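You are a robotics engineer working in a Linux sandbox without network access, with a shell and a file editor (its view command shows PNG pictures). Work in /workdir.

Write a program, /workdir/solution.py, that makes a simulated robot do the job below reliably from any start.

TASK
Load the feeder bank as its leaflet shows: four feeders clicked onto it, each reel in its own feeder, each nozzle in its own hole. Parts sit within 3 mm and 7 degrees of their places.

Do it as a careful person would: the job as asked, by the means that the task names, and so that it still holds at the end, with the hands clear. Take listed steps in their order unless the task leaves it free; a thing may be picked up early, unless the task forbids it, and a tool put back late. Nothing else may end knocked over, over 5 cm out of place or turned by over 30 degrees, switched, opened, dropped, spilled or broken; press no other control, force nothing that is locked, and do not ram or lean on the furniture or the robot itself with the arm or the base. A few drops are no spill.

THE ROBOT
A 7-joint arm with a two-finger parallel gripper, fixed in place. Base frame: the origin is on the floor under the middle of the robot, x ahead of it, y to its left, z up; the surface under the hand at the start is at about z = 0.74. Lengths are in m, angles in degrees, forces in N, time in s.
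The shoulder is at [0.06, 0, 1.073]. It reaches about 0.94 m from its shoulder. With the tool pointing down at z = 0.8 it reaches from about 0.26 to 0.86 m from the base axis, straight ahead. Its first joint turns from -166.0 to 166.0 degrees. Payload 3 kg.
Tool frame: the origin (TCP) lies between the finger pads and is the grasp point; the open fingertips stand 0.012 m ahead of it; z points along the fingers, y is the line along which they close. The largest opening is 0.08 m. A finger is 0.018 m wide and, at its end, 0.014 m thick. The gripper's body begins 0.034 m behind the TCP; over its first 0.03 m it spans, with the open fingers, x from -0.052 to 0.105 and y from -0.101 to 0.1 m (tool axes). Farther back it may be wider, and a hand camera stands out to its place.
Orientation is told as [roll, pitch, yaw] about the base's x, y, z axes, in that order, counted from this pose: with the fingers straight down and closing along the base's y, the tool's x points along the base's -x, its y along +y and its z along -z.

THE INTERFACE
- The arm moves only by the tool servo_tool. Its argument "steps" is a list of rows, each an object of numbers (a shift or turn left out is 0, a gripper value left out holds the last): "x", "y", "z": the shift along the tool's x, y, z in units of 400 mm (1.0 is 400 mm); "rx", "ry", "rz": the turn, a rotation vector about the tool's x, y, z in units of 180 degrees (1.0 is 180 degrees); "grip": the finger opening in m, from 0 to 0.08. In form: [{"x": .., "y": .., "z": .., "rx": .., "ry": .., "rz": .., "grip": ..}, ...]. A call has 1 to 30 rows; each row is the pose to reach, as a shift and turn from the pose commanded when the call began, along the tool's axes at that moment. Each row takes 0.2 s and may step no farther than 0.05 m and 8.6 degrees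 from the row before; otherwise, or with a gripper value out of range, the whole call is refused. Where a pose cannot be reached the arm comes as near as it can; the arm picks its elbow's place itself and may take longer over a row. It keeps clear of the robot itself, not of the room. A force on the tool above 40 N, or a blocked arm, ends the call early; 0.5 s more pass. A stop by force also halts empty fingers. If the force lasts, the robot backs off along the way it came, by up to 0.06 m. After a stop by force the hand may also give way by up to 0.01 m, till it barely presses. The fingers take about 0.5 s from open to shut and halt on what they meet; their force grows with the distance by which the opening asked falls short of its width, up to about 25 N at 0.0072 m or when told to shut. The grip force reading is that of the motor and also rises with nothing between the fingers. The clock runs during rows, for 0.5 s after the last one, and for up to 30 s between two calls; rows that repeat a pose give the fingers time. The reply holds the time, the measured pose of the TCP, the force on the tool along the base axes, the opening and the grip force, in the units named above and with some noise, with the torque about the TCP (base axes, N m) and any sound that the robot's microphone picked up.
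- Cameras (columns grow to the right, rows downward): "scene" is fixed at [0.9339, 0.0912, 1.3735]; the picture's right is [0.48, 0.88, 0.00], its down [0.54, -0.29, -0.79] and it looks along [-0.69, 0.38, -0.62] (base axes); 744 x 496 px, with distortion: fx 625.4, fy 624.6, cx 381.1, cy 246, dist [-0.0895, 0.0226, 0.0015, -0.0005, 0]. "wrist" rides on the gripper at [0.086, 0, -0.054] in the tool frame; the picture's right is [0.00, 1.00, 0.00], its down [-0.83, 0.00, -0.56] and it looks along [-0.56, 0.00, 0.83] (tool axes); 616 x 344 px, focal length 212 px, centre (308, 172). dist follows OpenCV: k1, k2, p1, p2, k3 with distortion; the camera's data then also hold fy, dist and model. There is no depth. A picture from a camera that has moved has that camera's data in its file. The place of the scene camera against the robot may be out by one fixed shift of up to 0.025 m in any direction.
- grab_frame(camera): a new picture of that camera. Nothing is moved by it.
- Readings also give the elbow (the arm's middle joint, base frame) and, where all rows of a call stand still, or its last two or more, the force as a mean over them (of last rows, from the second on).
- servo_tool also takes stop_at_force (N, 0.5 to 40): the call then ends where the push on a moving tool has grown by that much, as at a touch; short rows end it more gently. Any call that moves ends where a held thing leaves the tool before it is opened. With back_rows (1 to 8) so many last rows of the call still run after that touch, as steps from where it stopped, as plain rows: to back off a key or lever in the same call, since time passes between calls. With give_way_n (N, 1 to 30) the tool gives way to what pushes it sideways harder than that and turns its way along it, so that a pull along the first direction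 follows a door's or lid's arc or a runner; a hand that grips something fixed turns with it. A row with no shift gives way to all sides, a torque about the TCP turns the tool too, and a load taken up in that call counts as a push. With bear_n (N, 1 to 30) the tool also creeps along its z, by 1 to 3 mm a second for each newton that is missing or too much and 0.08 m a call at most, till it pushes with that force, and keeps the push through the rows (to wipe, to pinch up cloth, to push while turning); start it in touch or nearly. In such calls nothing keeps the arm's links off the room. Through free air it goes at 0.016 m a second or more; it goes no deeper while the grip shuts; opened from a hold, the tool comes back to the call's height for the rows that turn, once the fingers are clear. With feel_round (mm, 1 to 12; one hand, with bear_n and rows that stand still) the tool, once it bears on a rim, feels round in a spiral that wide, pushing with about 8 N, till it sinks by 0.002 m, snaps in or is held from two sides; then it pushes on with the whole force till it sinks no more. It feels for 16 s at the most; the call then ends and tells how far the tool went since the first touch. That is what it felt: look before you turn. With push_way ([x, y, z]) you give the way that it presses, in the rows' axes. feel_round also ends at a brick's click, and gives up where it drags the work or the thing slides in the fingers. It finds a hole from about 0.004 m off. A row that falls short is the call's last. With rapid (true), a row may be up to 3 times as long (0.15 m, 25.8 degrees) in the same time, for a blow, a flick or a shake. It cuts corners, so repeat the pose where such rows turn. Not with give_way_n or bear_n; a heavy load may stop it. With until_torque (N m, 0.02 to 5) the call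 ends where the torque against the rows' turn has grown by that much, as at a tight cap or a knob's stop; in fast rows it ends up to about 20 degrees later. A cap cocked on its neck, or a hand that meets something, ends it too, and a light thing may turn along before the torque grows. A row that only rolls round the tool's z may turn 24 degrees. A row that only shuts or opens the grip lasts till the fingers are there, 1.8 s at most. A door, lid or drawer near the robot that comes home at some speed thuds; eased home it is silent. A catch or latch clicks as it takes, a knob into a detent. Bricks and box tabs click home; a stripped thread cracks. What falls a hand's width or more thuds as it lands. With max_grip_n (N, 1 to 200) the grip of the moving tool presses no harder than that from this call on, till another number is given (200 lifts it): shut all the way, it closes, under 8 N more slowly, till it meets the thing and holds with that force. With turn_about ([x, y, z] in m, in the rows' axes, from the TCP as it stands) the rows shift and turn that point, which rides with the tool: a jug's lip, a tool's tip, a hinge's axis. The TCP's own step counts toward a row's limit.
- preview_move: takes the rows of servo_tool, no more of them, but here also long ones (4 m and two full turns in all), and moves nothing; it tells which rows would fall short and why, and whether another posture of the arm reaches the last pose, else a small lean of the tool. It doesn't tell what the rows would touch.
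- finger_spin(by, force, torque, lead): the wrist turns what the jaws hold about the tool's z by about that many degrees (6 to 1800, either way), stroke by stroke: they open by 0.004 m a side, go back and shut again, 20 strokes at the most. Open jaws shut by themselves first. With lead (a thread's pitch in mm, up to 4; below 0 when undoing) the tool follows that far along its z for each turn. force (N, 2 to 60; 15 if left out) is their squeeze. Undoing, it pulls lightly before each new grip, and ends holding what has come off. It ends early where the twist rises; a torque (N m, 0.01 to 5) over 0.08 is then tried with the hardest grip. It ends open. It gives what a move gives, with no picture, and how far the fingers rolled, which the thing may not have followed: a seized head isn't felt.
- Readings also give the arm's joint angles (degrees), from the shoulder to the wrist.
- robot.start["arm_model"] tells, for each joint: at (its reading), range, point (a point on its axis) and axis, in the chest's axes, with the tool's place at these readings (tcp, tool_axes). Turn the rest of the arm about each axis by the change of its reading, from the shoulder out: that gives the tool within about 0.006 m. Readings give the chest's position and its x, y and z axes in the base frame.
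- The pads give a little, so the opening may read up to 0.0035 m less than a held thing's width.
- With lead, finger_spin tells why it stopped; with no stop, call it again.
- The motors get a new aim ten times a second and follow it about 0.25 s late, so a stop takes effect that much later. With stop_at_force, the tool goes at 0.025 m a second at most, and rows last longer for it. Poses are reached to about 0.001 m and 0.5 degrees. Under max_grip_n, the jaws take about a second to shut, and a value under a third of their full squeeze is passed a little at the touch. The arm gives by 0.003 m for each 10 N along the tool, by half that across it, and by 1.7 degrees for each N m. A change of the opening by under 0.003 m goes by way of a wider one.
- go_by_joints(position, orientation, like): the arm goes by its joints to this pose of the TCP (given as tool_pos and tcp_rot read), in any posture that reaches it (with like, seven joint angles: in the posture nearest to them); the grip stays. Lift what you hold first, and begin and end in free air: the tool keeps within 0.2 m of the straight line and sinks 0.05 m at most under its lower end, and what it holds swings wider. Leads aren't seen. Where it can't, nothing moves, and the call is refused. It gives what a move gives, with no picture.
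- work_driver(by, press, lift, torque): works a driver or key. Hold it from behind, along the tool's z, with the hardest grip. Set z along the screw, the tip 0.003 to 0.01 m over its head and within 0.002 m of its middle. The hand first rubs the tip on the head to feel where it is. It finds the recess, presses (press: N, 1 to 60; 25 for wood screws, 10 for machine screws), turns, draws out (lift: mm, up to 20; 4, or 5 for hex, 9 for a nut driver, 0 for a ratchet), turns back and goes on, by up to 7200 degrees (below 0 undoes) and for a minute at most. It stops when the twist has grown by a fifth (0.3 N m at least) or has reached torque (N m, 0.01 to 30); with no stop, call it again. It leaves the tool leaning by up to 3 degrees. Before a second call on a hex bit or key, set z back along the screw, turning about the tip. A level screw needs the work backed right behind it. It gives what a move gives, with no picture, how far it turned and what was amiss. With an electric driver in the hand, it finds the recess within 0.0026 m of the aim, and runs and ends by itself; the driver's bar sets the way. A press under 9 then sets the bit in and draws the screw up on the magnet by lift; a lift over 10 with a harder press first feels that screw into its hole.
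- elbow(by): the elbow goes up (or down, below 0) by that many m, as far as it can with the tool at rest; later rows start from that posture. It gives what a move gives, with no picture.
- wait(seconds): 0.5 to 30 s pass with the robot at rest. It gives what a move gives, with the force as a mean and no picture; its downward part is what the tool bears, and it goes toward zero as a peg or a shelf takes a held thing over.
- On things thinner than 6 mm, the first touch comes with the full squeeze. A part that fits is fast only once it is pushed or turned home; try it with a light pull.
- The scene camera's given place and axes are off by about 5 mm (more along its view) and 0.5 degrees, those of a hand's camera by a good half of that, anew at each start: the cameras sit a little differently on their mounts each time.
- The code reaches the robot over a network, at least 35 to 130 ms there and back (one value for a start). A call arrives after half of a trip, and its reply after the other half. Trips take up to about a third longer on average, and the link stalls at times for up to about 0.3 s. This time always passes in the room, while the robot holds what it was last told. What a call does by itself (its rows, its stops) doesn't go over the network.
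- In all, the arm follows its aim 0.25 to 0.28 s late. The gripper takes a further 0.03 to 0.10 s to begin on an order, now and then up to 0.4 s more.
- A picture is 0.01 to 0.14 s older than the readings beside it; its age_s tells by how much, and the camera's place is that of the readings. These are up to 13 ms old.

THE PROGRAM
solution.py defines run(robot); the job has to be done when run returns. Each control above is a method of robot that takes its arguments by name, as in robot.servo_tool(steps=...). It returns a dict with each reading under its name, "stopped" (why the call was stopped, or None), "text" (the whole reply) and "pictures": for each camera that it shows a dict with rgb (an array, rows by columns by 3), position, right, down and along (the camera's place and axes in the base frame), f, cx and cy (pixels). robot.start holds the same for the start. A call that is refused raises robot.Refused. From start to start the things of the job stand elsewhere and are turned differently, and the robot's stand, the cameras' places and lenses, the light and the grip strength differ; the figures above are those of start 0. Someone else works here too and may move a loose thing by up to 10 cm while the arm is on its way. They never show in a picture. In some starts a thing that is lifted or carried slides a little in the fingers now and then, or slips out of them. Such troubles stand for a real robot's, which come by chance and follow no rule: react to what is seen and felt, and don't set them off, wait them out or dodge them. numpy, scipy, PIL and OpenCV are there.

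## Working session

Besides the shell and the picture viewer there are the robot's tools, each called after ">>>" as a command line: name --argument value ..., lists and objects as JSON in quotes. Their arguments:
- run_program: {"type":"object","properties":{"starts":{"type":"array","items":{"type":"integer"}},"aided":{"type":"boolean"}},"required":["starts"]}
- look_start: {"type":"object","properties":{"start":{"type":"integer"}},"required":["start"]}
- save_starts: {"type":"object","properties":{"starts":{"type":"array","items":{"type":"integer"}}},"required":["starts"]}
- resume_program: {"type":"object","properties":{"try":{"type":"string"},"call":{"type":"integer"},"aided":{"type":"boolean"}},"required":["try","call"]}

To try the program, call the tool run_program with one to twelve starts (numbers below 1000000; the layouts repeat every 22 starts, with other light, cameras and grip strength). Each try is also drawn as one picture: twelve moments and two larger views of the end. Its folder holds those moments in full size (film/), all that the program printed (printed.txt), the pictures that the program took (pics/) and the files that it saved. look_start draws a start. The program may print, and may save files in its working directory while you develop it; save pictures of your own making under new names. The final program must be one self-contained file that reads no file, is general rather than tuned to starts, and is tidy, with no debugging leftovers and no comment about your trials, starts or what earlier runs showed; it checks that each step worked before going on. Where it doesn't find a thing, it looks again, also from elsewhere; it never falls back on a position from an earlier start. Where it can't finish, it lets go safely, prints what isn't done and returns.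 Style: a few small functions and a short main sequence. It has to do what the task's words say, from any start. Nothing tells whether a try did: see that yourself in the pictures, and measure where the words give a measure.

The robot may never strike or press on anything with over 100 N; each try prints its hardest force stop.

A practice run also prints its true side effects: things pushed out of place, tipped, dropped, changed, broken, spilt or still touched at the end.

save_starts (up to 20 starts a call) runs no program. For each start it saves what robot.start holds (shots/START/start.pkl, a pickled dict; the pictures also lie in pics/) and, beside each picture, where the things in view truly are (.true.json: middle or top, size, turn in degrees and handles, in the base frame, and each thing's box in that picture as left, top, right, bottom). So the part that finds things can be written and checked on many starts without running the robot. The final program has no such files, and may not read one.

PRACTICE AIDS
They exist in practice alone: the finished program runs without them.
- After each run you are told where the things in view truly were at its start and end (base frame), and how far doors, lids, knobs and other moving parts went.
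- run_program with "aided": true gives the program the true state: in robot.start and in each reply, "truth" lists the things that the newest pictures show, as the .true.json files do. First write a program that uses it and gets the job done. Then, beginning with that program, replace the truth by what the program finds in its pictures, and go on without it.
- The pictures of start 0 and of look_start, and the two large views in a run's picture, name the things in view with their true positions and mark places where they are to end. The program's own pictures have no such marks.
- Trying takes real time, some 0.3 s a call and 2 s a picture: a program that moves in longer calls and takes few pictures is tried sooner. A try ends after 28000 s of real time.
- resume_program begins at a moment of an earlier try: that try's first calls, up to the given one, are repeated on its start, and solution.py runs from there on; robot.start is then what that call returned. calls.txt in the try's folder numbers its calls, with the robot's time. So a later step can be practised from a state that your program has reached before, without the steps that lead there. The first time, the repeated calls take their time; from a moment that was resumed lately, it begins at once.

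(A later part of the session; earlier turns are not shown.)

```bash
cd /workdir; cat dev/plan.py
```

```text
@dataclasses.dataclass
class Grasp:
    """The tool's pose in a thing's frame, the width there, how unwelcome this hold is, and the hold it swings into."""

    pose: np.ndarray
    width: float
    cost: float
    then: object = None


Move = namedtuple("Move", "cost thing grasp goal")
BACK = 0.06
HOVER = 0.05
FLIPS = (90, -90)


def across(y, z, lean, flip):
    """The tool's pose where it grips across a thing's x axis, at y and z (mm)."""
    return shift(0, y * MM, z * MM) @ turn(x=lean) @ turn(z=flip) @ DOWN


def dip(lean):
    """How far (mm) a leaning fingertip reaches below the TCP."""
    return 13 * np.cos(np.radians(lean)) + 9 * np.sin(np.radians(abs(lean)))


def pinch(roll, skew, depth, flip):
    """A hold on a sloping reel: one fingertip reaches under the rim, askew to the reel, and the other bears on its face."""
    width = (11 + depth * np.sin(np.radians(skew))) / np.cos(np.radians(skew)) * MM
    rim = turn(z=180) @ turn(x=roll) @ shift(-0.0055, 0, 0.05) @ turn(y=skew)
    return Grasp(rim @ shift(width / 2, 0, (12 - depth) * MM) @ turn(z=flip) @ DOWN, width, 4 + skew / 12 - depth / 2, HANGING)


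def askew(grasps):
    """These holds, and each with the hand tipped to either side, for a thing that rights itself as the fingers shut."""
    return grasps + [Grasp(grasp.pose @ turn(x=angle), grasp.width + abs(angle) / 2 * MM, grasp.cost + 1 + abs(angle) / 7, grasp)
                     for grasp in grasps for angle in (-28, -14, 14, 28)]


def usable(name, grasps):
    return [grasp for grasp in grasps
            if gaps([grasp.pose @ part for part in HAND + fingers(grasp.width + 3 * MM)], SHAPES[name].boxes).min() > 0.3]


FALLEN, PROPPED = (Grasp(across(0, 14, -tilt, 90) @ shift(-0.002, 0, -0.008), 0.0155, 0) for tilt in (98, 35))
HANGING = Grasp(across(0, 57, 0, 90), 0.011, 0)
PINCHES = [pinch(*key) for key in itertools.product(range(0, 360, 15), (45, 55, 63, 70), (5, 8, 11), FLIPS)]
GRASPS = {
    "feeder": usable("feeder", askew([
        Grasp(across(y, z, lean, flip), 0.018, abs(y + 5) / 30 + abs(lean) / 30 + abs(z - 41) / 15 + (flip < 0) / 3)
        for y, z, lean, flip in itertools.product((-45, -25, -5, 15), (45, 41), (-30, -15, 0, 15, 30, 45), FLIPS)] + [
        Grasp(turn(y=180) @ across(y, -4, lean, flip), 0.018, 2 + abs(y + 5) / 30 + abs(lean) / 30)
        for y, lean, flip in itertools.product((-30, -5, 20), range(-45, 46, 15), FLIPS)]) + [
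        Grasp(shift(z=0.0225) @ turn(y=90 * side) @ across(y, dip(lean) + lift - 9, lean, flip), 0.045,
              abs(y + 36) / 30 + abs(lean - 25) / 60 + lift / 4)
        for side, y, lean, lift, flip
        in itertools.product(SIDES, (-67, -36, -15, 10, 35, 62), (-15, 5, 18, 30), (1.5, 6, 10), FLIPS)]),
    "reel": askew([Grasp(turn(x=lean) @ across(0, z, 0, flip), 0.011, abs(lean) / 30 + (z - 41) / 4)
                   for lean, z, flip in itertools.product(range(-60, 61, 15), (41, 54), FLIPS)]),
    "nozzle": [Grasp(turn(z=spin) @ across(-lean / 7, 21 + dip(lean), lean, flip), 0.008, lean / 25)
               for spin in range(0, 360, 15) for lean, flip in [(0, 90), *itertools.product((20, 40), FLIPS)]]
    + [Grasp(turn(z=spin) @ across(0, 14, -98 + lean, flip) @ shift(z=-0.0095), 0.0155, 2 + abs(lean) / 20)
       for spin, lean, flip in itertools.product((0, -9, 9), (0, -20, 20), FLIPS)]
    + [Grasp(across(0, 16, -tilt, flip) @ shift(z=-0.009), 0.032, 4) for tilt in (94, 102) for flip in (0, 180)],
}
PRESSES = [Grasp(across(y, top + 5 + dip(lean), lean, flip), 0, top / 40 + abs(lean) / 20)
           for y, top in ((-5, 42), (21.5, 112)) for lean in (0, -15, 15, -30, 30) for flip in FLIPS]
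POKES = [(lean / 20, turn(z=bearing) @ turn(y=lean) @ turn(z=roll) @ DOWN)
         for lean, roll in [(0, 0), *itertools.product((20, 40), (0, 90, 180, 270))] for bearing in range(0, 360, 45)]


def play(hand, width, others):
    """The room (m) that each open finger can leave to the thing while it keeps about as much to the others."""
    room = 0
    for spare, share in ((0.25, 1), (3.2, 1.8), (7, 4), (13, 7)):
        if gaps([hand @ part for part in fingers(width + 2 * spare * MM)], others + [TABLE_TOP]).min() < 0:
            break
        room = share * MM
    return room


def effort(chain, pose, grasp, others):
    """How awkward it is to hold a thing at this pose; endless where the hand does not fit or cannot reach."""
    hand, solid = pose @ grasp.pose, others + [TABLE_TOP]
    body = gaps([hand @ shift(z=-back) @ part for back in (0, BACK) for part in HAND], solid).min()
    room = body > 3 and play(hand, grasp.width, others)
    joints = chain.solve(hand) if room else None
    backed = chain.solve(shift(z=0.02) @ hand @ shift(z=-BACK), joints) if joints is not None else None
    if backed is None:
        return np.inf
    wrist = gaps([chain.forearm(joints)] + [hand @ part for part in HAND[-2:]], solid, 60).min()
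    if wrist < 12:
        return np.inf
    return MM / room + 10 / min(body, 30) + 30 / min(wrist, 60) - 0.97 + max(chain.strain(joints), chain.strain(backed))


def plan(scene, thing, goals, limit=12, grasps=None):
    """The cheapest move of a thing to one of the goals, which are (cost, pose); None if none is under the limit."""
    chain, others, best = scene.arm.chain, scene.bulk(thing), None
    goals = sorted(goals, key=lambda goal: goal[0])
    for grasp in sorted(grasps or GRASPS[thing.kind], key=lambda grasp: grasp.cost):
        if not goals or grasp.cost + goals[0][0] > limit:
            break
        eye = (thing.pose @ grasp.pose @ shift(z=-BACK) @ scene.mount)[:3, 3]
        pick_cost = grasp.cost + effort(chain, thing.pose, grasp, others) + hidden(thing.middle()[None], eye, others)[0]
        for goal_cost, goal in goals:
            if pick_cost + goal_cost < limit:
                cost = pick_cost + goal_cost + effort(chain, goal, grasp.then or grasp, others)
                if cost < limit:
                    best, limit = Move(cost, thing, grasp, goal), cost - 0.15
    return best


def seats(scene, thing, place):
    """The poses in which a part fills its place; a reel is to keep its face and its turn where it can."""
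    goal = scene.bank.pose @ place
    if thing.kind == "nozzle":
        return [(0, goal @ turn(z=spin)) for spin in range(0, 360, 15)]
    if thing.kind == "reel":
        facing = goal @ turn(z=180 * (thing.pose[:3, 0] @ goal[:3, 0] < 0))
        return [(flip / 60 + abs(roll) / 5, facing @ turn(z=flip) @ turn(x=roll))
                for flip in (0, 180) for roll in (0, -15, 15, -30, 30)]
    return [(0, goal)]


def stopovers(scene, thing, rest, onward):
    """Poses on free mat in which a part can wait, costed by how well it can be taken on to the onward goals."""
    chain, others = scene.arm.chain, scene.bulk(thing)
    grasps = [grasp for grasp in GRASPS[thing.kind] if not grasp.then
              and gaps([shift(z=TABLE) @ rest @ grasp.pose @ part for part in HAND], [TABLE_TOP]).min() > 10]
    costs = [(grasp.cost + effort(chain, goal, grasp, others), grasp) for grasp in grasps for _, goal in onward[:1]]
    best = [entry for entry in sorted(costs, key=lambda entry: entry[0]) if entry[0] < np.inf][:3]
    goals = []
    for (spot_cost, spot), yaw in itertools.product(scene.free_spots(thing), range(0, 360, 30)):
        pose = shift(*spot) @ turn(z=yaw) @ rest
        if gaps(thing.boxes(pose), others).min() > 20:
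            goals.append((spot_cost + min((effort(chain, pose, grasp, others) + cost - best[0][0] for cost, grasp in best),
                                          default=0), pose))
    return goals


def ledges(scene):
    """Poses beside the reel stand in which a lying nozzle's stem overhangs the stand's edge."""
    return [(0, stand.pose @ turn(z=yaw) @ shift(x, half + 0.0105, -0.016) @ SHAPES["green nozzle"].rests[1])
            for stand in scene.named("reel stand") for yaw, half in ((0, 0.093), (90, 0.068), (180, 0.093), (270, 0.068))
            for x in (0, -0.05, 0.05)]


def holds(thing):
    return GRASPS[thing.kind] + (PINCHES if thing.kind == "reel" else [])


def takeable(chain, thing, pose, others):
    return any(grasp.cost + effort(chain, pose, grasp, others) < 8 for grasp in holds(thing) if grasp.cost < 7)


def detour(scene, thing, place):
    """A move that leaves the part upright on free mat, or failing that lying there as it lies now."""
    rests = thing.shape.rests
    for rest in (rests[0], max(rests, key=lambda rest: rest[2, :3] @ thing.pose[2, :3])):
        if move := plan(scene, thing, stopovers(scene, thing, rest, seats(scene, thing, place)), grasps=holds(thing)):
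            return move
    return None


def pokes(thing, way):
    """The poses of the shut fingers just behind a part that is to be pushed one way."""
    for (cost, hand), rise in itertools.product(POKES, (-4, 5, 14)):
        lowest = apply(hand, block((-9, 9), (-14, 14), (0,)))[:, 2].min()
        track = [shift(*thing.middle() - way * back + [0, 0, rise * MM - lowest]) @ hand @ shift(z=-0.013)
                 for back in np.arange(0, 0.12, 0.004)]
        apart = gaps([pose @ part for pose in track for part in fingers(0)], thing.boxes(), 5).reshape(len(track), -1).min(1)
        if apart[0] < -3 and apart[-1] > 3:
            yield Grasp(inv(thing.pose) @ track[np.argmax(apart > 3)], 0, cost + rise / 10)


def shove(scene, thing):
    """The shortest push toward free mat that slides a part to where it can be taken."""
    chain, others = scene.arm.chain, scene.bulk(thing)
    touch = min(gaps(thing.boxes(), others).min(), 0) - 2
    for length, angle in itertools.product(np.arange(0.02, 0.15, 0.02), range(0, 360, 20)):
        way = turn(z=heading(thing.pose[:3, 1]) + angle)[:3, 0]
        track = [shift(*way * along) @ thing.pose for along in np.linspace(0, length, 8)]
        if (scene.on_mat(thing.middle() + way * (length + 0.06))
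                and gaps([part for pose in track for part in thing.boxes(pose)], others).min() > touch
                and takeable(chain, thing, shift(*way * (length - 0.012)) @ thing.pose, others)):
            free = [poke for poke in pokes(thing, way)
                    if gaps([pose @ poke.pose @ part for pose in track for part in HAND + fingers(0)], others).min() > 1]
            if free and (move := plan(scene, thing, [(0, track[-1])], grasps=free)):
                return move
    return None
```

```bash
cd /workdir; cat dev/job.py
```

```text
def enter(arm, hand, way):
    """Creeps along a way in to a pose, and tries a little to either side where it meets something."""
    for side in (0, 1, -1, 2, -2):
        aim = hand @ shift(y=side * MM)
        arm.jump(shift(*-way) @ aim)
        if arm.creep(aim):
            return
        arm.creep(shift(*-way) @ aim, 0.04)
    raise Trouble("the way in is blocked")


def pick(scene, thing, grasp):
    arm = scene.arm
    opening = grasp.width + 2 * play(thing.pose @ grasp.pose, grasp.width, scene.bulk(thing))
    arm.grip(opening)
    arm.travel(thing.pose @ grasp.pose @ shift(z=-BACK), scene.bulk())
    thing.pose = scene.confirm(thing, scene.snap())
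    hand = thing.pose @ grasp.pose
    enter(arm, hand, hand[:3, 2] * 0.03)
    arm.grip(0)
    hold = grasp.then or grasp
    if not 0.85 * hold.width < arm.opening < grasp.width + 3 * MM:
        arm.grip(opening)
        raise Trouble(f"the fingers have not closed on the {thing.name}")
    arm.held, arm.grasp, arm.origin = thing, hold, thing.pose
    arm.slide([0, 0, 0.09 if hold is HANGING else 0.03])


def regard(arm, view):
    """Corrects the grasp if the view shows that a feeder, held by its sides, has slid in the fingers."""
    if arm.held.kind == "feeder" and arm.opening < 0.025:
        kept = fit(Thing("held feeder", arm.held.pose), [view], [], (0.6, 0.5, 0.6, 0.3, 0.6, 0.3), 3, frame=arm.pose)
        slid = [Thing("held feeder", arm.pose @ shift(x, 0, z) @ inv(arm.grasp.pose))
                for x in (0, -0.01, 0.01) for z in (0, 0.01)]
        scores = [fit(seen, [view], [], (6, 0.5, 6, 0.3, 8, 0.3), frame=arm.pose)
                  - 7 * np.linalg.norm((seen.pose - arm.held.pose)[:3, 3]) for seen in slid]
        if max(scores) > max(kept + 0.05, 0.52):
            arm.grasp = dataclasses.replace(arm.grasp, pose=inv(slid[np.argmax(scores)].pose) @ arm.pose)


def bring(scene, goal):
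    """Carries the held thing over a goal, checks the grasp, and gives the view from there."""
    arm = scene.arm
    arm.travel(shift(z=HOVER) @ goal @ arm.grasp.pose, scene.bulk(arm.held))
    view = scene.snap()
    regard(arm, view)
    arm.jump(shift(z=HOVER) @ goal @ arm.grasp.pose)
    return view


def lower(arm, goal):
    """Lowers the held thing until it rests at the goal."""
    enter(arm, shift(z=0.012) @ goal @ arm.grasp.pose, np.array([0, 0, 0.012 - HOVER]))
    arm.bear(3, 0.022)


def insert(arm, goal):
    """Brings the held thing's pins or tip home in their holes, and feels for the holes where it misses them."""
    hand, clicks = goal @ arm.grasp.pose, arm.clicks
    force, slack = (8, 0.0035) if arm.held.kind == "feeder" else (3, 0.0065)

    def home():
        return arm.clicks > clicks or (arm.pose - hand)[2, 3] < slack

    for offset in (0, 4, -4):
        aim = shift(*np.cross(hand[:3, 1], [0, 0, offset * MM])) @ hand
        arm.creep(shift(z=0.02) @ aim, 0.015)
        if arm.creep(shift(z=0.004) @ aim, 0.004):
            arm.bear(force, 0.014)
        if not home():
            arm.feel()
            arm.bear(force, 0.014)
        if home():
            return
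        arm.slide([0, 0, 0.012])
    raise Trouble(f"the {arm.held.name} does not go in")


def release(scene, load):
    """Opens the fingers while they still push down a little, and backs off."""
    arm, thing = scene.arm, scene.arm.held
    arm.ease(load)
    arm.grip(0, 5)
    arm.held = None
    arm.grip(arm.grasp.width + 2 * max(play(arm.pose, arm.grasp.width, scene.bulk(thing)), 1.6 * MM))
    arm.creep(arm.pose @ shift(z=-0.024), 0.008)
    arm.creep(arm.pose @ shift(z=0.024 - BACK), 0.04)


def put_down(scene, goal):
    thing = scene.arm.held
    bring(scene, goal)
    lower(scene.arm, goal)
    release(scene, 1)
    thing.pose = shift(*(thing.pose - goal)[:2, 3]) @ goal
    thing.pose = scene.confirm(thing, scene.snap())


def set_aside(scene, move):
    pick(scene, move.thing, move.grasp)
    put_down(scene, move.goal)


def prop_up(scene, move):
    """Lets an edge turn a fallen nozzle in the lightly shut fingers, far enough for the hand to stand it up."""
    arm, thing = scene.arm, move.thing
    pick(scene, thing, move.grasp)
    bring(scene, move.goal)
    arm.creep(shift(z=0.02) @ move.goal @ arm.grasp.pose, 0.015)
    arm.grip(0, 4)
    arm.creep(move.goal @ arm.grasp.pose, 0.004)
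    arm.grip(0)
    arm.grasp = PROPPED
    arm.creep(shift(z=0.04) @ arm.pose @ shift(-0.01), 0.02)
    move = plan(scene, thing, stopovers(scene, thing, np.eye(4), []), grasps=[PROPPED])
    if not move:
        raise Trouble(f"there is no room to stand the {thing.name} up")
    put_down(scene, move.goal)


def mount(scene, move):
    arm, thing = scene.arm, move.thing
    pick(scene, thing, move.grasp)
    scene.confirm(scene.bank, bring(scene, move.goal), 0.003)
    (lower if thing.kind == "reel" else insert)(arm, move.goal)
    release(scene, 5 if thing.kind == "feeder" else 1)
    thing.pose = move.goal
    scene.confirm(thing, scene.snap(), 0.004)


def push(scene, move):
    """Slides a part along with the shut fingers; where it ends up has to be seen anew."""
    arm, thing, hand = scene.arm, move.thing, move.thing.pose @ move.grasp.pose
    arm.grip(0)
    arm.travel(hand @ shift(z=-BACK), scene.bulk())
    if arm.creep(hand @ shift(z=-0.03), 0.03) and arm.creep(hand):
        arm.creep(move.goal @ move.grasp.pose)
        thing.pose = arm.pose @ inv(move.grasp.pose)
    arm.creep(arm.pose @ shift(z=-BACK), 0.02)
    raise Trouble(f"the {thing.name} has had to be pushed free")


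def attempt(action, scene, move):
    """Carries out a move; a grasp that leads to trouble is less likely to be chosen again."""
    move.grasp.cost += 0.6
    scene.suspect = move.thing
    action(scene, move)
    move.grasp.cost -= 0.6
    scene.suspect = None


def seated(scene):
    """The parts that sit in their places, by the number of the place."""
    return {index: thing for index, (name, place) in enumerate(PLACES) for thing in scene.named(name)
            if np.linalg.norm((scene.bank.pose @ place - thing.pose)[:3, 3]) < 0.005}


def advance(scene, parts, place):
    """Mounts one of the parts, or else stands one up or moves it to free ground; tells whether any could be moved."""
    direct = [move for thing in parts if (move := plan(scene, thing, seats(scene, thing, place)))]
    if direct:
        attempt(mount, scene, min(direct, key=lambda move: move.cost))
        return True
    for thing in parts:
        if thing.kind == "nozzle" and thing.pose[2, 2] < 0.5 and (move := plan(scene, thing, ledges(scene), grasps=[FALLEN])):
            attempt(prop_up, scene, move)
            return True
        if move := detour(scene, thing, place):
            attempt(set_aside, scene, move)
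            return True
    return False


def make_room(scene, thing):
    """For a part that cannot be taken: sets aside a loose part that is in the way, or else pushes the part itself."""
    loose = [other for other in scene.things if other.name in dict(PLACES) and other not in [thing, *seated(scene).values()]]
    near = {other: gap for other in loose if (gap := gaps(other.boxes(), thing.boxes(), 90).min()) < 90}
    if takeable(scene.arm.chain, thing, thing.pose, scene.bulk(thing, *near)):
        for other in sorted(near, key=near.get):
            if move := detour(scene, other, dict(PLACES)[other.name]):
                attempt(set_aside, scene, move)
                return True
    if (thing.kind != "reel" or abs(thing.pose[2, 0]) > 0.95) and (move := shove(scene, thing)):
        attempt(push, scene, move)
    return False


def fill(scene, index):
    """Fills one place, with a fallen part rather than a standing one."""
    name, place = PLACES[index]
    for _ in range(6):
        loose = [thing for thing in scene.named(name) if thing not in seated(scene).values()]
        stowed = [thing for thing in loose if any(alike(thing.pose, slot, 0.008, 10) for slot in scene.slots(name))]
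        fallen = [thing for thing in loose if thing not in stowed]
        if not (advance(scene, fallen, place) or advance(scene, stowed, place)
                or any(make_room(scene, thing) for thing in loose)):
            break
        if index in seated(scene):
            return
    raise Trouble(f"no {name} can be taken to its place")


def secure(scene):
    """Once all feeders are on the bank, presses on one after the other until all have been heard to click in."""
    arm, feeders = scene.arm, [thing for thing in seated(scene).values() if thing.kind == "feeder"]
    for force, feeder in itertools.product((6, 12), feeders):
        if arm.clicks < len(feeders) == STOCK["feeder"] and (move := plan(scene, feeder, [(0, feeder.pose)], grasps=PRESSES)):
            hand = feeder.pose @ move.grasp.pose
            arm.grip(0)
            arm.travel(hand @ shift(z=-0.03), scene.bulk())
            arm.creep(hand, 0.01)
            arm.bear(force, 0.015)
            arm.creep(hand @ shift(z=-0.04), 0.02)
    if arm.clicks < len(feeders) == STOCK["feeder"]:
        print("A feeder was pressed home but not heard to click.")
        arm.clicks = len(feeders)


def free_nozzles(scene):
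    """Moves aside any nozzle that the loaded bank would make hard to get at."""
    later = copy.copy(scene)
    later.things = [thing for thing in scene.things if thing.kind not in ("feeder", "reel")]
    later.things += [Thing(name, scene.bank.pose @ place) for name, place in PLACES if "nozzle" not in name]
    for name, place in PLACES:
        for thing in scene.named(name) if "nozzle" in name else []:
            now = thing not in seated(scene).values() and plan(scene, thing, [(0, thing.pose)])
            if now and not plan(later, thing, [(0, thing.pose)], now.cost + 3) and (move := detour(scene, thing, place)):
                attempt(set_aside, scene, move)


def let_go(scene):
    """Puts back what is in the hand and backs away."""
    arm = scene.arm
    with contextlib.suppress(Trouble, arm.robot.Refused):
        if arm.held and effort(arm.chain, arm.origin, arm.grasp, scene.bulk(arm.held)) < np.inf:
            arm.slide([0, 0, 0.02])
            bring(scene, arm.origin)
            lower(arm, arm.origin)
    with contextlib.suppress(Trouble, arm.robot.Refused):
        if arm.held:
            arm.slide([0, 0, -0.06], 0.002, stop_at_force=3)
            release(scene, 1)
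    arm.held = None
    with contextlib.suppress(Trouble, arm.robot.Refused):
        arm.slide([0, 0, 0.05])
        arm.travel(overhead(0.55, heading(arm.pose[:3, 3])), scene.bulk() or [UNSEEN])


def run(robot):
    scene, troubles = Scene(Arm(robot)), Counter()
    while troubles.total() < 12 and max(troubles.values(), default=0) < 3:
        try:
            scene.survey()
            secure(scene)
            if len(seated(scene)) == len(PLACES):
                break
            free_nozzles(scene)
            for index in range(len(PLACES)):
                if index not in seated(scene):
                    fill(scene, index)
                    secure(scene)
            troubles["a part does not stay in place"] += 1
        except (Trouble, robot.Refused) as trouble:
            print(f"Looking again: {trouble}.")
            troubles[str(trouble), len(seated(scene))] += 1
            let_go(scene)
    undone = [name for index, (name, _) in enumerate(PLACES) if index not in seated(scene)]
    print("Not in place: " + ", ".join(undone) + "." if undone else "The bank is loaded.")
```

```bash
cd /workdir; cat dev/geo.py dev/boxes.py dev/kin.py dev/arm.py dev/shapes.py
```

```text
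import contextlib
import copy
import dataclasses
import itertools
import re
import warnings
from collections import Counter, namedtuple

import cv2
import numpy as np
from scipy import ndimage
from scipy.spatial.transform import Rotation

MM = 0.001
TABLE = 0.74


def shift(x=0.0, y=0.0, z=0.0):
    pose = np.eye(4)
    pose[:3, 3] = x, y, z
    return pose


def turn(x=0.0, y=0.0, z=0.0):
    """The turn by a rotation vector in degrees."""
    pose = np.eye(4)
    pose[:3, :3] = cv2.Rodrigues(np.radians([float(x), float(y), float(z)]))[0]
    return pose


def inv(pose):
    return np.linalg.inv(pose)


def apply(pose, points):
    return np.asarray(points) @ pose[:3, :3].T + pose[:3, 3]


def rotvec(pose):
    return np.degrees(cv2.Rodrigues(pose[:3, :3])[0][:, 0])


def heading(vector):
    return np.degrees(np.arctan2(vector[1], vector[0]))


def level(pose, rest):
    """The pose set flat on the table, resting in a given way."""
    return shift(*pose[:2, 3], TABLE) @ turn(z=heading(pose[:3, 0])) @ rest


DOWN = turn(y=180)


def box(x, y, z):
    """A box between the given limits (mm), as a pose whose axes are as long as its half sides."""
    limits = np.array([x, y, z], float) * MM
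    return shift(*limits.mean(1)) @ np.diag([*np.ptp(limits, axis=1) / 2, 1])


def gaps(these, those, exact=30):
    """How far (mm) each of these boxes stays from the nearest of those; only a lower bound beyond `exact`."""
    a, b = np.array(these)[:, None, :3], np.array(those)[None, :, :3]
    apart = (np.abs(a[..., 3] - b[..., 3]) - np.abs(a[..., :3]).sum(-1) - np.abs(b[..., :3]).sum(-1)).max(-1)
    i, j = np.nonzero(apart < exact * MM)
    a, b = a[i, 0].swapaxes(1, 2), b[0, j].swapaxes(1, 2)
    sides = np.concatenate([a[:, :3], b[:, :3]], 1)
    axes = np.concatenate([sides, np.cross(a[:, :3, None], b[:, None, :3]).reshape(-1, 9, 3)], 1)
    axes /= np.linalg.norm(axes, axis=2, keepdims=True) + 1e-15
    spans = np.abs(axes @ sides.swapaxes(1, 2)).sum(2)
    apart[i, j] = np.where(spans > 1e-4, np.abs(axes @ (b - a)[:, 3, :, None])[..., 0] - spans, -1).max(1)
    return apart.min(1) / MM


TABLE_TOP = shift(z=TABLE) @ box((-1500, 1500), (-1500, 1500), (-500, 0))
HAND = [box((-24, 24), (-101, 101), (-65, -34)), box((-32, 32), (-105, 105), (-150, -65)),
        box((-52, -24), (-19, 19), (-80, -34)), box((66, 106), (-17, 17), (-80, -35)),
        box((24, 80), (-8, 8), (-105, -58)), box((-55, 55), (-60, 60), (-200, -100)),
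        box((-70, 70), (-70, 70), (-290, -170))]


def fingers(opening):
    half = opening / MM / 2
    return [box((-9, 9), (side * half, side * (half + thick)), length)
            for side in (-1, 1) for thick, length in ((14, (-8, 13)), (19, (-18, -8)), (27, (-34, -18)))]


class Chain:
    """The arm's kinematics, from the model that the robot gives."""

    def __init__(self, start):
        model = start["arm_model"]
        chest = shift(*start["chest position"])
        chest[:3, :3] = np.transpose(start["chest axes"])
        self.zero = np.array(model["at"])
        self.low, self.high = np.transpose(model["range"]) + [[3], [-3]]
        self.points = np.c_[apply(chest, model["point"]), np.ones(7)]
        self.axes = np.array(model["axis"]) @ chest[:3, :3].T
        self.axes /= np.linalg.norm(self.axes, axis=1, keepdims=True)
        self.twists = np.zeros((7, 4, 4))
        self.twists[:, :3, :3] = np.cross(np.eye(3), self.axes[:, None])
        self.twists[:, :3, 3] = np.cross(self.points[:, :3], self.axes)
        self.tool = chest @ shift(*model["tcp"])
        self.tool[:3, :3] = Rotation.from_matrix(chest[:3, :3] @ np.transpose(model["tool_axes"])).as_matrix()

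    def forward(self, joints):
        """The tool's pose, and a point on each joint's axis and that axis."""
        angles = np.radians(joints - self.zero)[:, None, None]
        steps = np.eye(4) + np.sin(angles) * self.twists + (1 - np.cos(angles)) * self.twists @ self.twists
        links = np.array(list(itertools.accumulate(steps, np.matmul)))[:, :3]
        return (np.r_[links[-1], [[0, 0, 0, 1]]] @ self.tool, (links @ self.points[..., None])[..., 0],
                (links[..., :3] @ self.axes[..., None])[..., 0])

    def solve(self, goal, near=None):
        """Joint angles for a tool pose, elbow up or close to `near`; None if out of reach."""
        bearing = heading(goal[:3, 3] - self.points[0, :3])
        roll = bearing - heading(goal[:3, 1]) + 90
        middle = (self.low[6] + self.high[6]) / 2
        joints = np.array([bearing, 20, 0, 115, 0, 50, (roll - middle + 180) % 360 - 180 + middle] if near is None else near)
        for _ in range(40):
            joints = np.clip(joints, self.low, self.high)
            pose, points, axes = self.forward(joints)
            error = np.r_[(goal - pose)[:3, 3] / MM, 3 * rotvec(goal @ inv(pose))]
            if np.abs(error).max() < 0.05:
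                return joints
            ease = np.array([.3, 1, .2, 1, .4, 1, 1]) * np.clip(self.slack(joints) / 15, 0.1, 1)
            slope = np.r_[np.radians(np.cross(axes, pose[:3, 3] - points)).T / MM, 3 * axes.T] * ease
            step = ease * (slope.T @ np.linalg.solve(slope @ slope.T + 0.01 * np.eye(6), error))
            joints = joints + step / max(1, np.abs(step).max() / 25)
        return None

    def slack(self, joints):
        return np.minimum(joints - self.low, self.high - joints)

    def forearm(self, joints):
        elbow, wrist = self.forward(joints)[1][[3, 5]]
        frame = shift(*elbow)
        frame[:3, :3] = np.linalg.svd([wrist - elbow])[2].T
        length = (wrist - elbow) @ frame[:3, 0] / MM
        return frame @ box((0, length + 60 * np.sign(length)), (-70, 70), (-70, 70))

    def strain(self, joints):
        """Grows as the joints near their limits and the elbow straightens."""
        tight = np.maximum(1 - self.slack(joints) / 15, 0).sum()
        return tight + 2 * tight ** 2 + max(0, 55 - joints[3]) / 10 + abs(joints[2]) / 90


class Trouble(Exception):
    """A step did not work out."""


class Arm:
    """Moves the tool, and keeps track of what it holds and of how many feeders it has heard click in and not out."""

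    GIVE = np.array([0.15, 0.15, 0.3]) * MM

    def __init__(self, robot):
        self.robot, self.chain, self.clicks = robot, Chain(robot.start), 0
        self.held = self.grasp = self.origin = None
        self.note(robot.start)

    def note(self, reply):
        self.pose = shift(*reply["tool_pos"])
        self.pose[:3, :3] = Rotation.from_euler("xyz", reply["tcp_rot"], degrees=True).as_matrix()
        self.pose = self.pose @ DOWN
        self.opening, self.force = reply["gripper_width"], np.array(reply["force"])
        self.joints, self.stopped = np.array(reply["joint angles"]), reply["stopped"]
        heard = " ".join(re.findall("heard.*", reply["text"]))
        self.clicks += heard.count("snap") - heard.count("pop")
        if self.held:
            self.held.pose = self.pose @ inv(self.grasp.pose)
            if self.opening < 0.85 * self.grasp.width or "left the tool" in (self.stopped or ""):
                lost, self.held = self.held, None
                raise Trouble(f"the {lost.name} is not between the fingers")

    def bulk(self):
        """The boxes that ride with the tool, in its frame."""
        return HAND + fingers(self.opening) + (self.held.boxes(inv(self.grasp.pose)) if self.held else [])

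    def jump(self, goal, joints=None):
        """Goes to a pose by the joints, which lands more exactly than a straight line does."""
        joints = self.chain.solve(goal, self.joints) if joints is None else joints
        if joints is None:
            raise Trouble("a pose is out of reach")
        with warnings.catch_warnings(action="ignore"):
            angles = Rotation.from_matrix((goal @ DOWN)[:3, :3]).as_euler("xyz", degrees=True)
        self.note(self.robot.go_by_joints(position=goal[:3, 3].tolist(), orientation=angles.tolist(),
                                          like=joints.tolist()))
        if self.stopped:
            raise Trouble("the arm was stopped on its way")

    def creep(self, goal, step=0.005):
        """Goes straight to a pose in short exact steps, and tells whether nothing was in the way."""
        way = (goal - self.pose)[:3, 3]
        for left in np.linspace(1, 0, int(np.linalg.norm(way) / step + 0.9) + 1)[1:]:
            self.jump(shift(*-way * left) @ goal)
            if np.linalg.norm(self.force) > 6:
                return False
        return True

    def slide(self, way, step=0.005, **options):
        """Shifts the tool smoothly along a way given in the base's axes, and tells whether it ran to its end."""
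        count = min(29, int(np.linalg.norm(way) / step)) + 1
        row = np.array(way) @ self.pose[:3, :3] / 0.4 / count
        self.note(self.robot.servo_tool(steps=[dict(zip("xyz", (row * k).tolist())) for k in range(1, count + 1)],
                                        **options))
        return not self.stopped

    def bear(self, force, depth):
        """Sinks slowly, by a given depth at most, until it pushes with a force."""
        self.slide([0, 0, -depth], 0.001, stop_at_force=force)

    def feel(self):
        """Feels round on a rim for the hole, and sinks into it."""
        self.note(self.robot.servo_tool(steps=[{}] * 10, bear_n=10, feel_round=4, push_way=(-self.pose[2, :3]).tolist()))

    def ease(self, load):
        """Takes all strain off the arm but a downward load (N)."""
        axes = self.pose[:3, :3]
        self.slide(axes @ (self.GIVE * ((self.force - [0, 0, load]) @ axes)))

    def grip(self, opening, force=60):
        self.note(self.robot.servo_tool(steps=[{"grip": float(min(opening, 0.08))}] * 2, max_grip_n=force))

    def raised(self, pose, height, near):
        """The pose lifted to a height, drawn in as far as the reach demands, and its joint angles."""
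        for inward in np.arange(0, 0.15, 0.02):
            lifted = shift(*-inward * pose[:2, 3], max(height - pose[2, 3], 0)) @ pose
            joints = self.chain.solve(lifted, near)
            if joints is not None:
                return lifted, joints
        raise Trouble("the hand cannot be raised")

    def clears(self, start, end, obstacles):
        """Whether the swing between two postures keeps well clear of the obstacles."""
        riding = self.bulk()
        for joints in np.linspace(start, end, int(np.abs(end - start).max() / 2) + 2):
            pose = self.chain.forward(joints)[0]
            if gaps([pose @ part for part in riding] + [self.chain.forearm(joints)], obstacles).min() < 25:
                return False
        return True

    def travel(self, goal, obstacles):
        """Goes up as far as the obstacles demand, across, and down to a pose in free air."""
        posture = self.chain.solve(goal)
        for height in np.arange(0.84, 1.25, 0.03):
            (top, start), (over, end) = self.raised(self.pose, height, self.joints), self.raised(goal, height, posture)
            if self.clears(start, end, obstacles + [TABLE_TOP]):
                self.creep(top, 0.06)
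                for joints in np.linspace(start, end, int(np.abs(end - start).max() / 45) + 2)[1:]:
                    self.jump(self.chain.forward(joints)[0], joints)
                if self.creep(goal, 0.04):
                    return
                break
        raise Trouble("the way is blocked")


# marks: convex parts, each with the channel that shows its outline; boxes: its bulk; rests: how it can lie on a level
Shape = namedtuple("Shape", "marks boxes rests")


def block(x, y, z):
    return np.array(list(itertools.product(x, y, z)), float) * MM


def disc(radius, z, x=0, y=0):
    rim = radius * np.exp(1j * np.radians(np.arange(0, 360, 10)))
    return np.array([(x + p.real, y + p.imag, height) for height in z for p in rim]) * MM


def slab(width, depth, height):
    size = (-width / 2, width / 2), (-depth / 2, depth / 2), (-height, 0)
    return Shape([("grey", block(*size)), ("dark", block(*size))], [box(*size)], [shift(z=height * MM)])


def reel(colour):
    return Shape([(colour, apply(turn(y=90), disc(50, flange))) for flange in ((-5.5, -4.5), (4.5, 5.5))],
                 [box((-5.5, 5.5), (-10, 10), (-10, 10))]
                 + [turn(x=angle) @ box((-5.5, 5.5), (-47, 47), (-20, 20)) for angle in range(0, 180, 45)],
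                 [shift(z=0.051), shift(z=0.0055) @ turn(y=90)])


def nozzle(colour):
    return Shape([(colour, disc(7.8, (10, 18))), ("light", disc(4, (31,))), ("dark", np.r_[disc(1, (0,)), disc(3, (10,))])],
                 [box((-7, 7), (-7, 7), (10, 18)), box((-4, 4), (-4, 4), (6, 32)), box((-2, 2), (-2, 2), (0, 6))],
                 [np.eye(4), shift(z=0.008) @ turn(x=98) @ shift(z=-0.014)])


LANES = (-54, -18, 18, 54)
SIDES = (-1, 1)
LEAN = turn(x=-28.4)
SHAPES = {
    "bank": Shape([("grey", block((-78, 78), (-95, 95), (0,)))]
                  + [("dark", disc(radius, (0,), x, -79)) for x in (-24, 24) for radius in (7.8, 2.8)]
                  + [("dark", disc(radius, (0,), x, y)) for x in LANES for radius, y in ((2.6, -42), (1.8, 58))],
                  [box((-78, 78), (-95, 95), (-22, 0))], [shift(z=0.022)]),
    "leaflet": Shape([("white", apply(LEAN, block((-210, 210), (0,), (0, 297)))),
                      ("dark", apply(LEAN, block((86, 171), (0,), (13, 116))))],
                     [LEAN @ box((-210, 210), (0, 4), (0, 297)), LEAN @ box((-210, 210), (0, 90), (0, 220))], [np.eye(4)]),
    "feeder stand": slab(140, 170, 13),
    "reel stand": slab(136, 186, 23),
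    "feeder": Shape([("light", block((-4.5, 4.5), (-71.2, -41), (46,)))]
                    + [("dark", block((side * 8.4,), (-75, -32.7), (12.5, 45.5))) for side in SIDES]
                    + [("grey", block((side * 9,), (-74.5, 76), (0, 44.5))) for side in SIDES]
                    + [("light", block((side * 7.3, side * 9.2), (-33, 76), (43.5,))) for side in SIDES],
                    [box((-9, 9), (-75, 76), (0, 44)), box((-8.5, 8.5), (-76, -33), (12, 46))]
                    + [box((-2.5, 2.5), (y - 2.5, y + 2.5), (-8, 0)) for y in (-55, 45)],
                    [shift(z=0.076) @ turn(x=-90) @ shift(z=-0.022)]
                    + [shift(z=0.009) @ turn(y=side * 90) @ shift(z=-0.022) for side in SIDES]),
    **{colour + " reel": reel(colour) for colour in ("blue", "red", "yellow", "white")},
    **{colour + " nozzle": nozzle(colour) for colour in ("green", "orange")},
}

# A feeder as it shows between the fingers: by marks that do not depend on what lies behind it, the small ones counted twice
LABEL, *SIDE_MARKS = SHAPES["feeder"].marks
ROLLERS = [("dark", apply(turn(y=90), disc(2.5, (-6, 6), -27.5, y))) for y in (-17.3, 61.6)]
SHAPES["held feeder"] = Shape(2 * [LABEL, *ROLLERS] + [mark for mark in SIDE_MARKS if mark[0] != "grey"],
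                              [SHAPES["feeder"].boxes[1], box((-9, 9), (-75, 76), (0, 22))], [])

# For a fallen part. blobs: channel, size, place on the part (mm), how many to try; angles: ranges of yaw, pitch and roll
Cues = namedtuple("Cues", "blobs faces angles")
CUES = {
    "feeder": Cues([("green", 0.008, (0, -76, 28), 3), ("dark", 0.014, (0, -54, 29), 6)],
                   [("dark", block((-8.4, 8.4), (-75.5, -32.7), (12.5, 45.5))), LABEL,
                    ("green", block((-6, 6), (-76.3,), (19, 37.5)))]
                   + [("edge", corners) for channel, corners in SIDE_MARKS if channel == "grey"],
                   [(0, 360), (-45, 45), (0, 360)]),
    **{name: Cues([(name.split()[0], 0.03, (0, 0, 0), 4)], shape.marks, [(0, 360), (0, 0), (0, 90)])
       for name, shape in SHAPES.items() if name.endswith("reel")},
    **{name: Cues([(name.split()[0], 0.008, (0, 0, 14), 2)], shape.marks, [(0, 360), (60, 110), (0, 0)])
       for name, shape in SHAPES.items() if name.endswith("nozzle")},
}
PLACES = ([("feeder", shift(x * MM, 0.013)) for x in (-18, 18, -54, 54)]
          + [(colour + " reel", shift(x * MM, 0.0345, 0.062))
             for colour, x in (("white", -18), ("blue", -54), ("yellow", 54), ("red", 18))]
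          + [(colour + " nozzle", shift(x * MM, -0.079, -0.010)) for colour, x in (("green", -24), ("orange", 24))])


def on_its_side(shape, pose):
    return shape is SHAPES["feeder"] and abs(pose[2, 0]) > 0.7


def marks(shape, pose):
    """The shape's marks in a pose. A feeder's metal side shows bright only while it faces up."""
    found = shape.marks
    if on_its_side(shape, pose):
        side = (9 * np.sign(pose[2, 0]),)
        found = found[1:5] + [("light", block(side, (-32, 76), (0, 44.5))), ("light", block(side, (-74.5, -32), (0, 12)))]
    return [(channel, apply(pose, corners)) for channel, corners in found]


class Thing:
    def __init__(self, name, pose):
        self.name, self.kind, self.shape, self.pose = name, name.split()[-1], SHAPES[name], pose
        self.support = self.in_view = 0

    def boxes(self, pose=None):
        return [(self.pose if pose is None else pose) @ part for part in self.shape.boxes]

    def middle(self):
        return self.boxes()[0][:3, 3]
```

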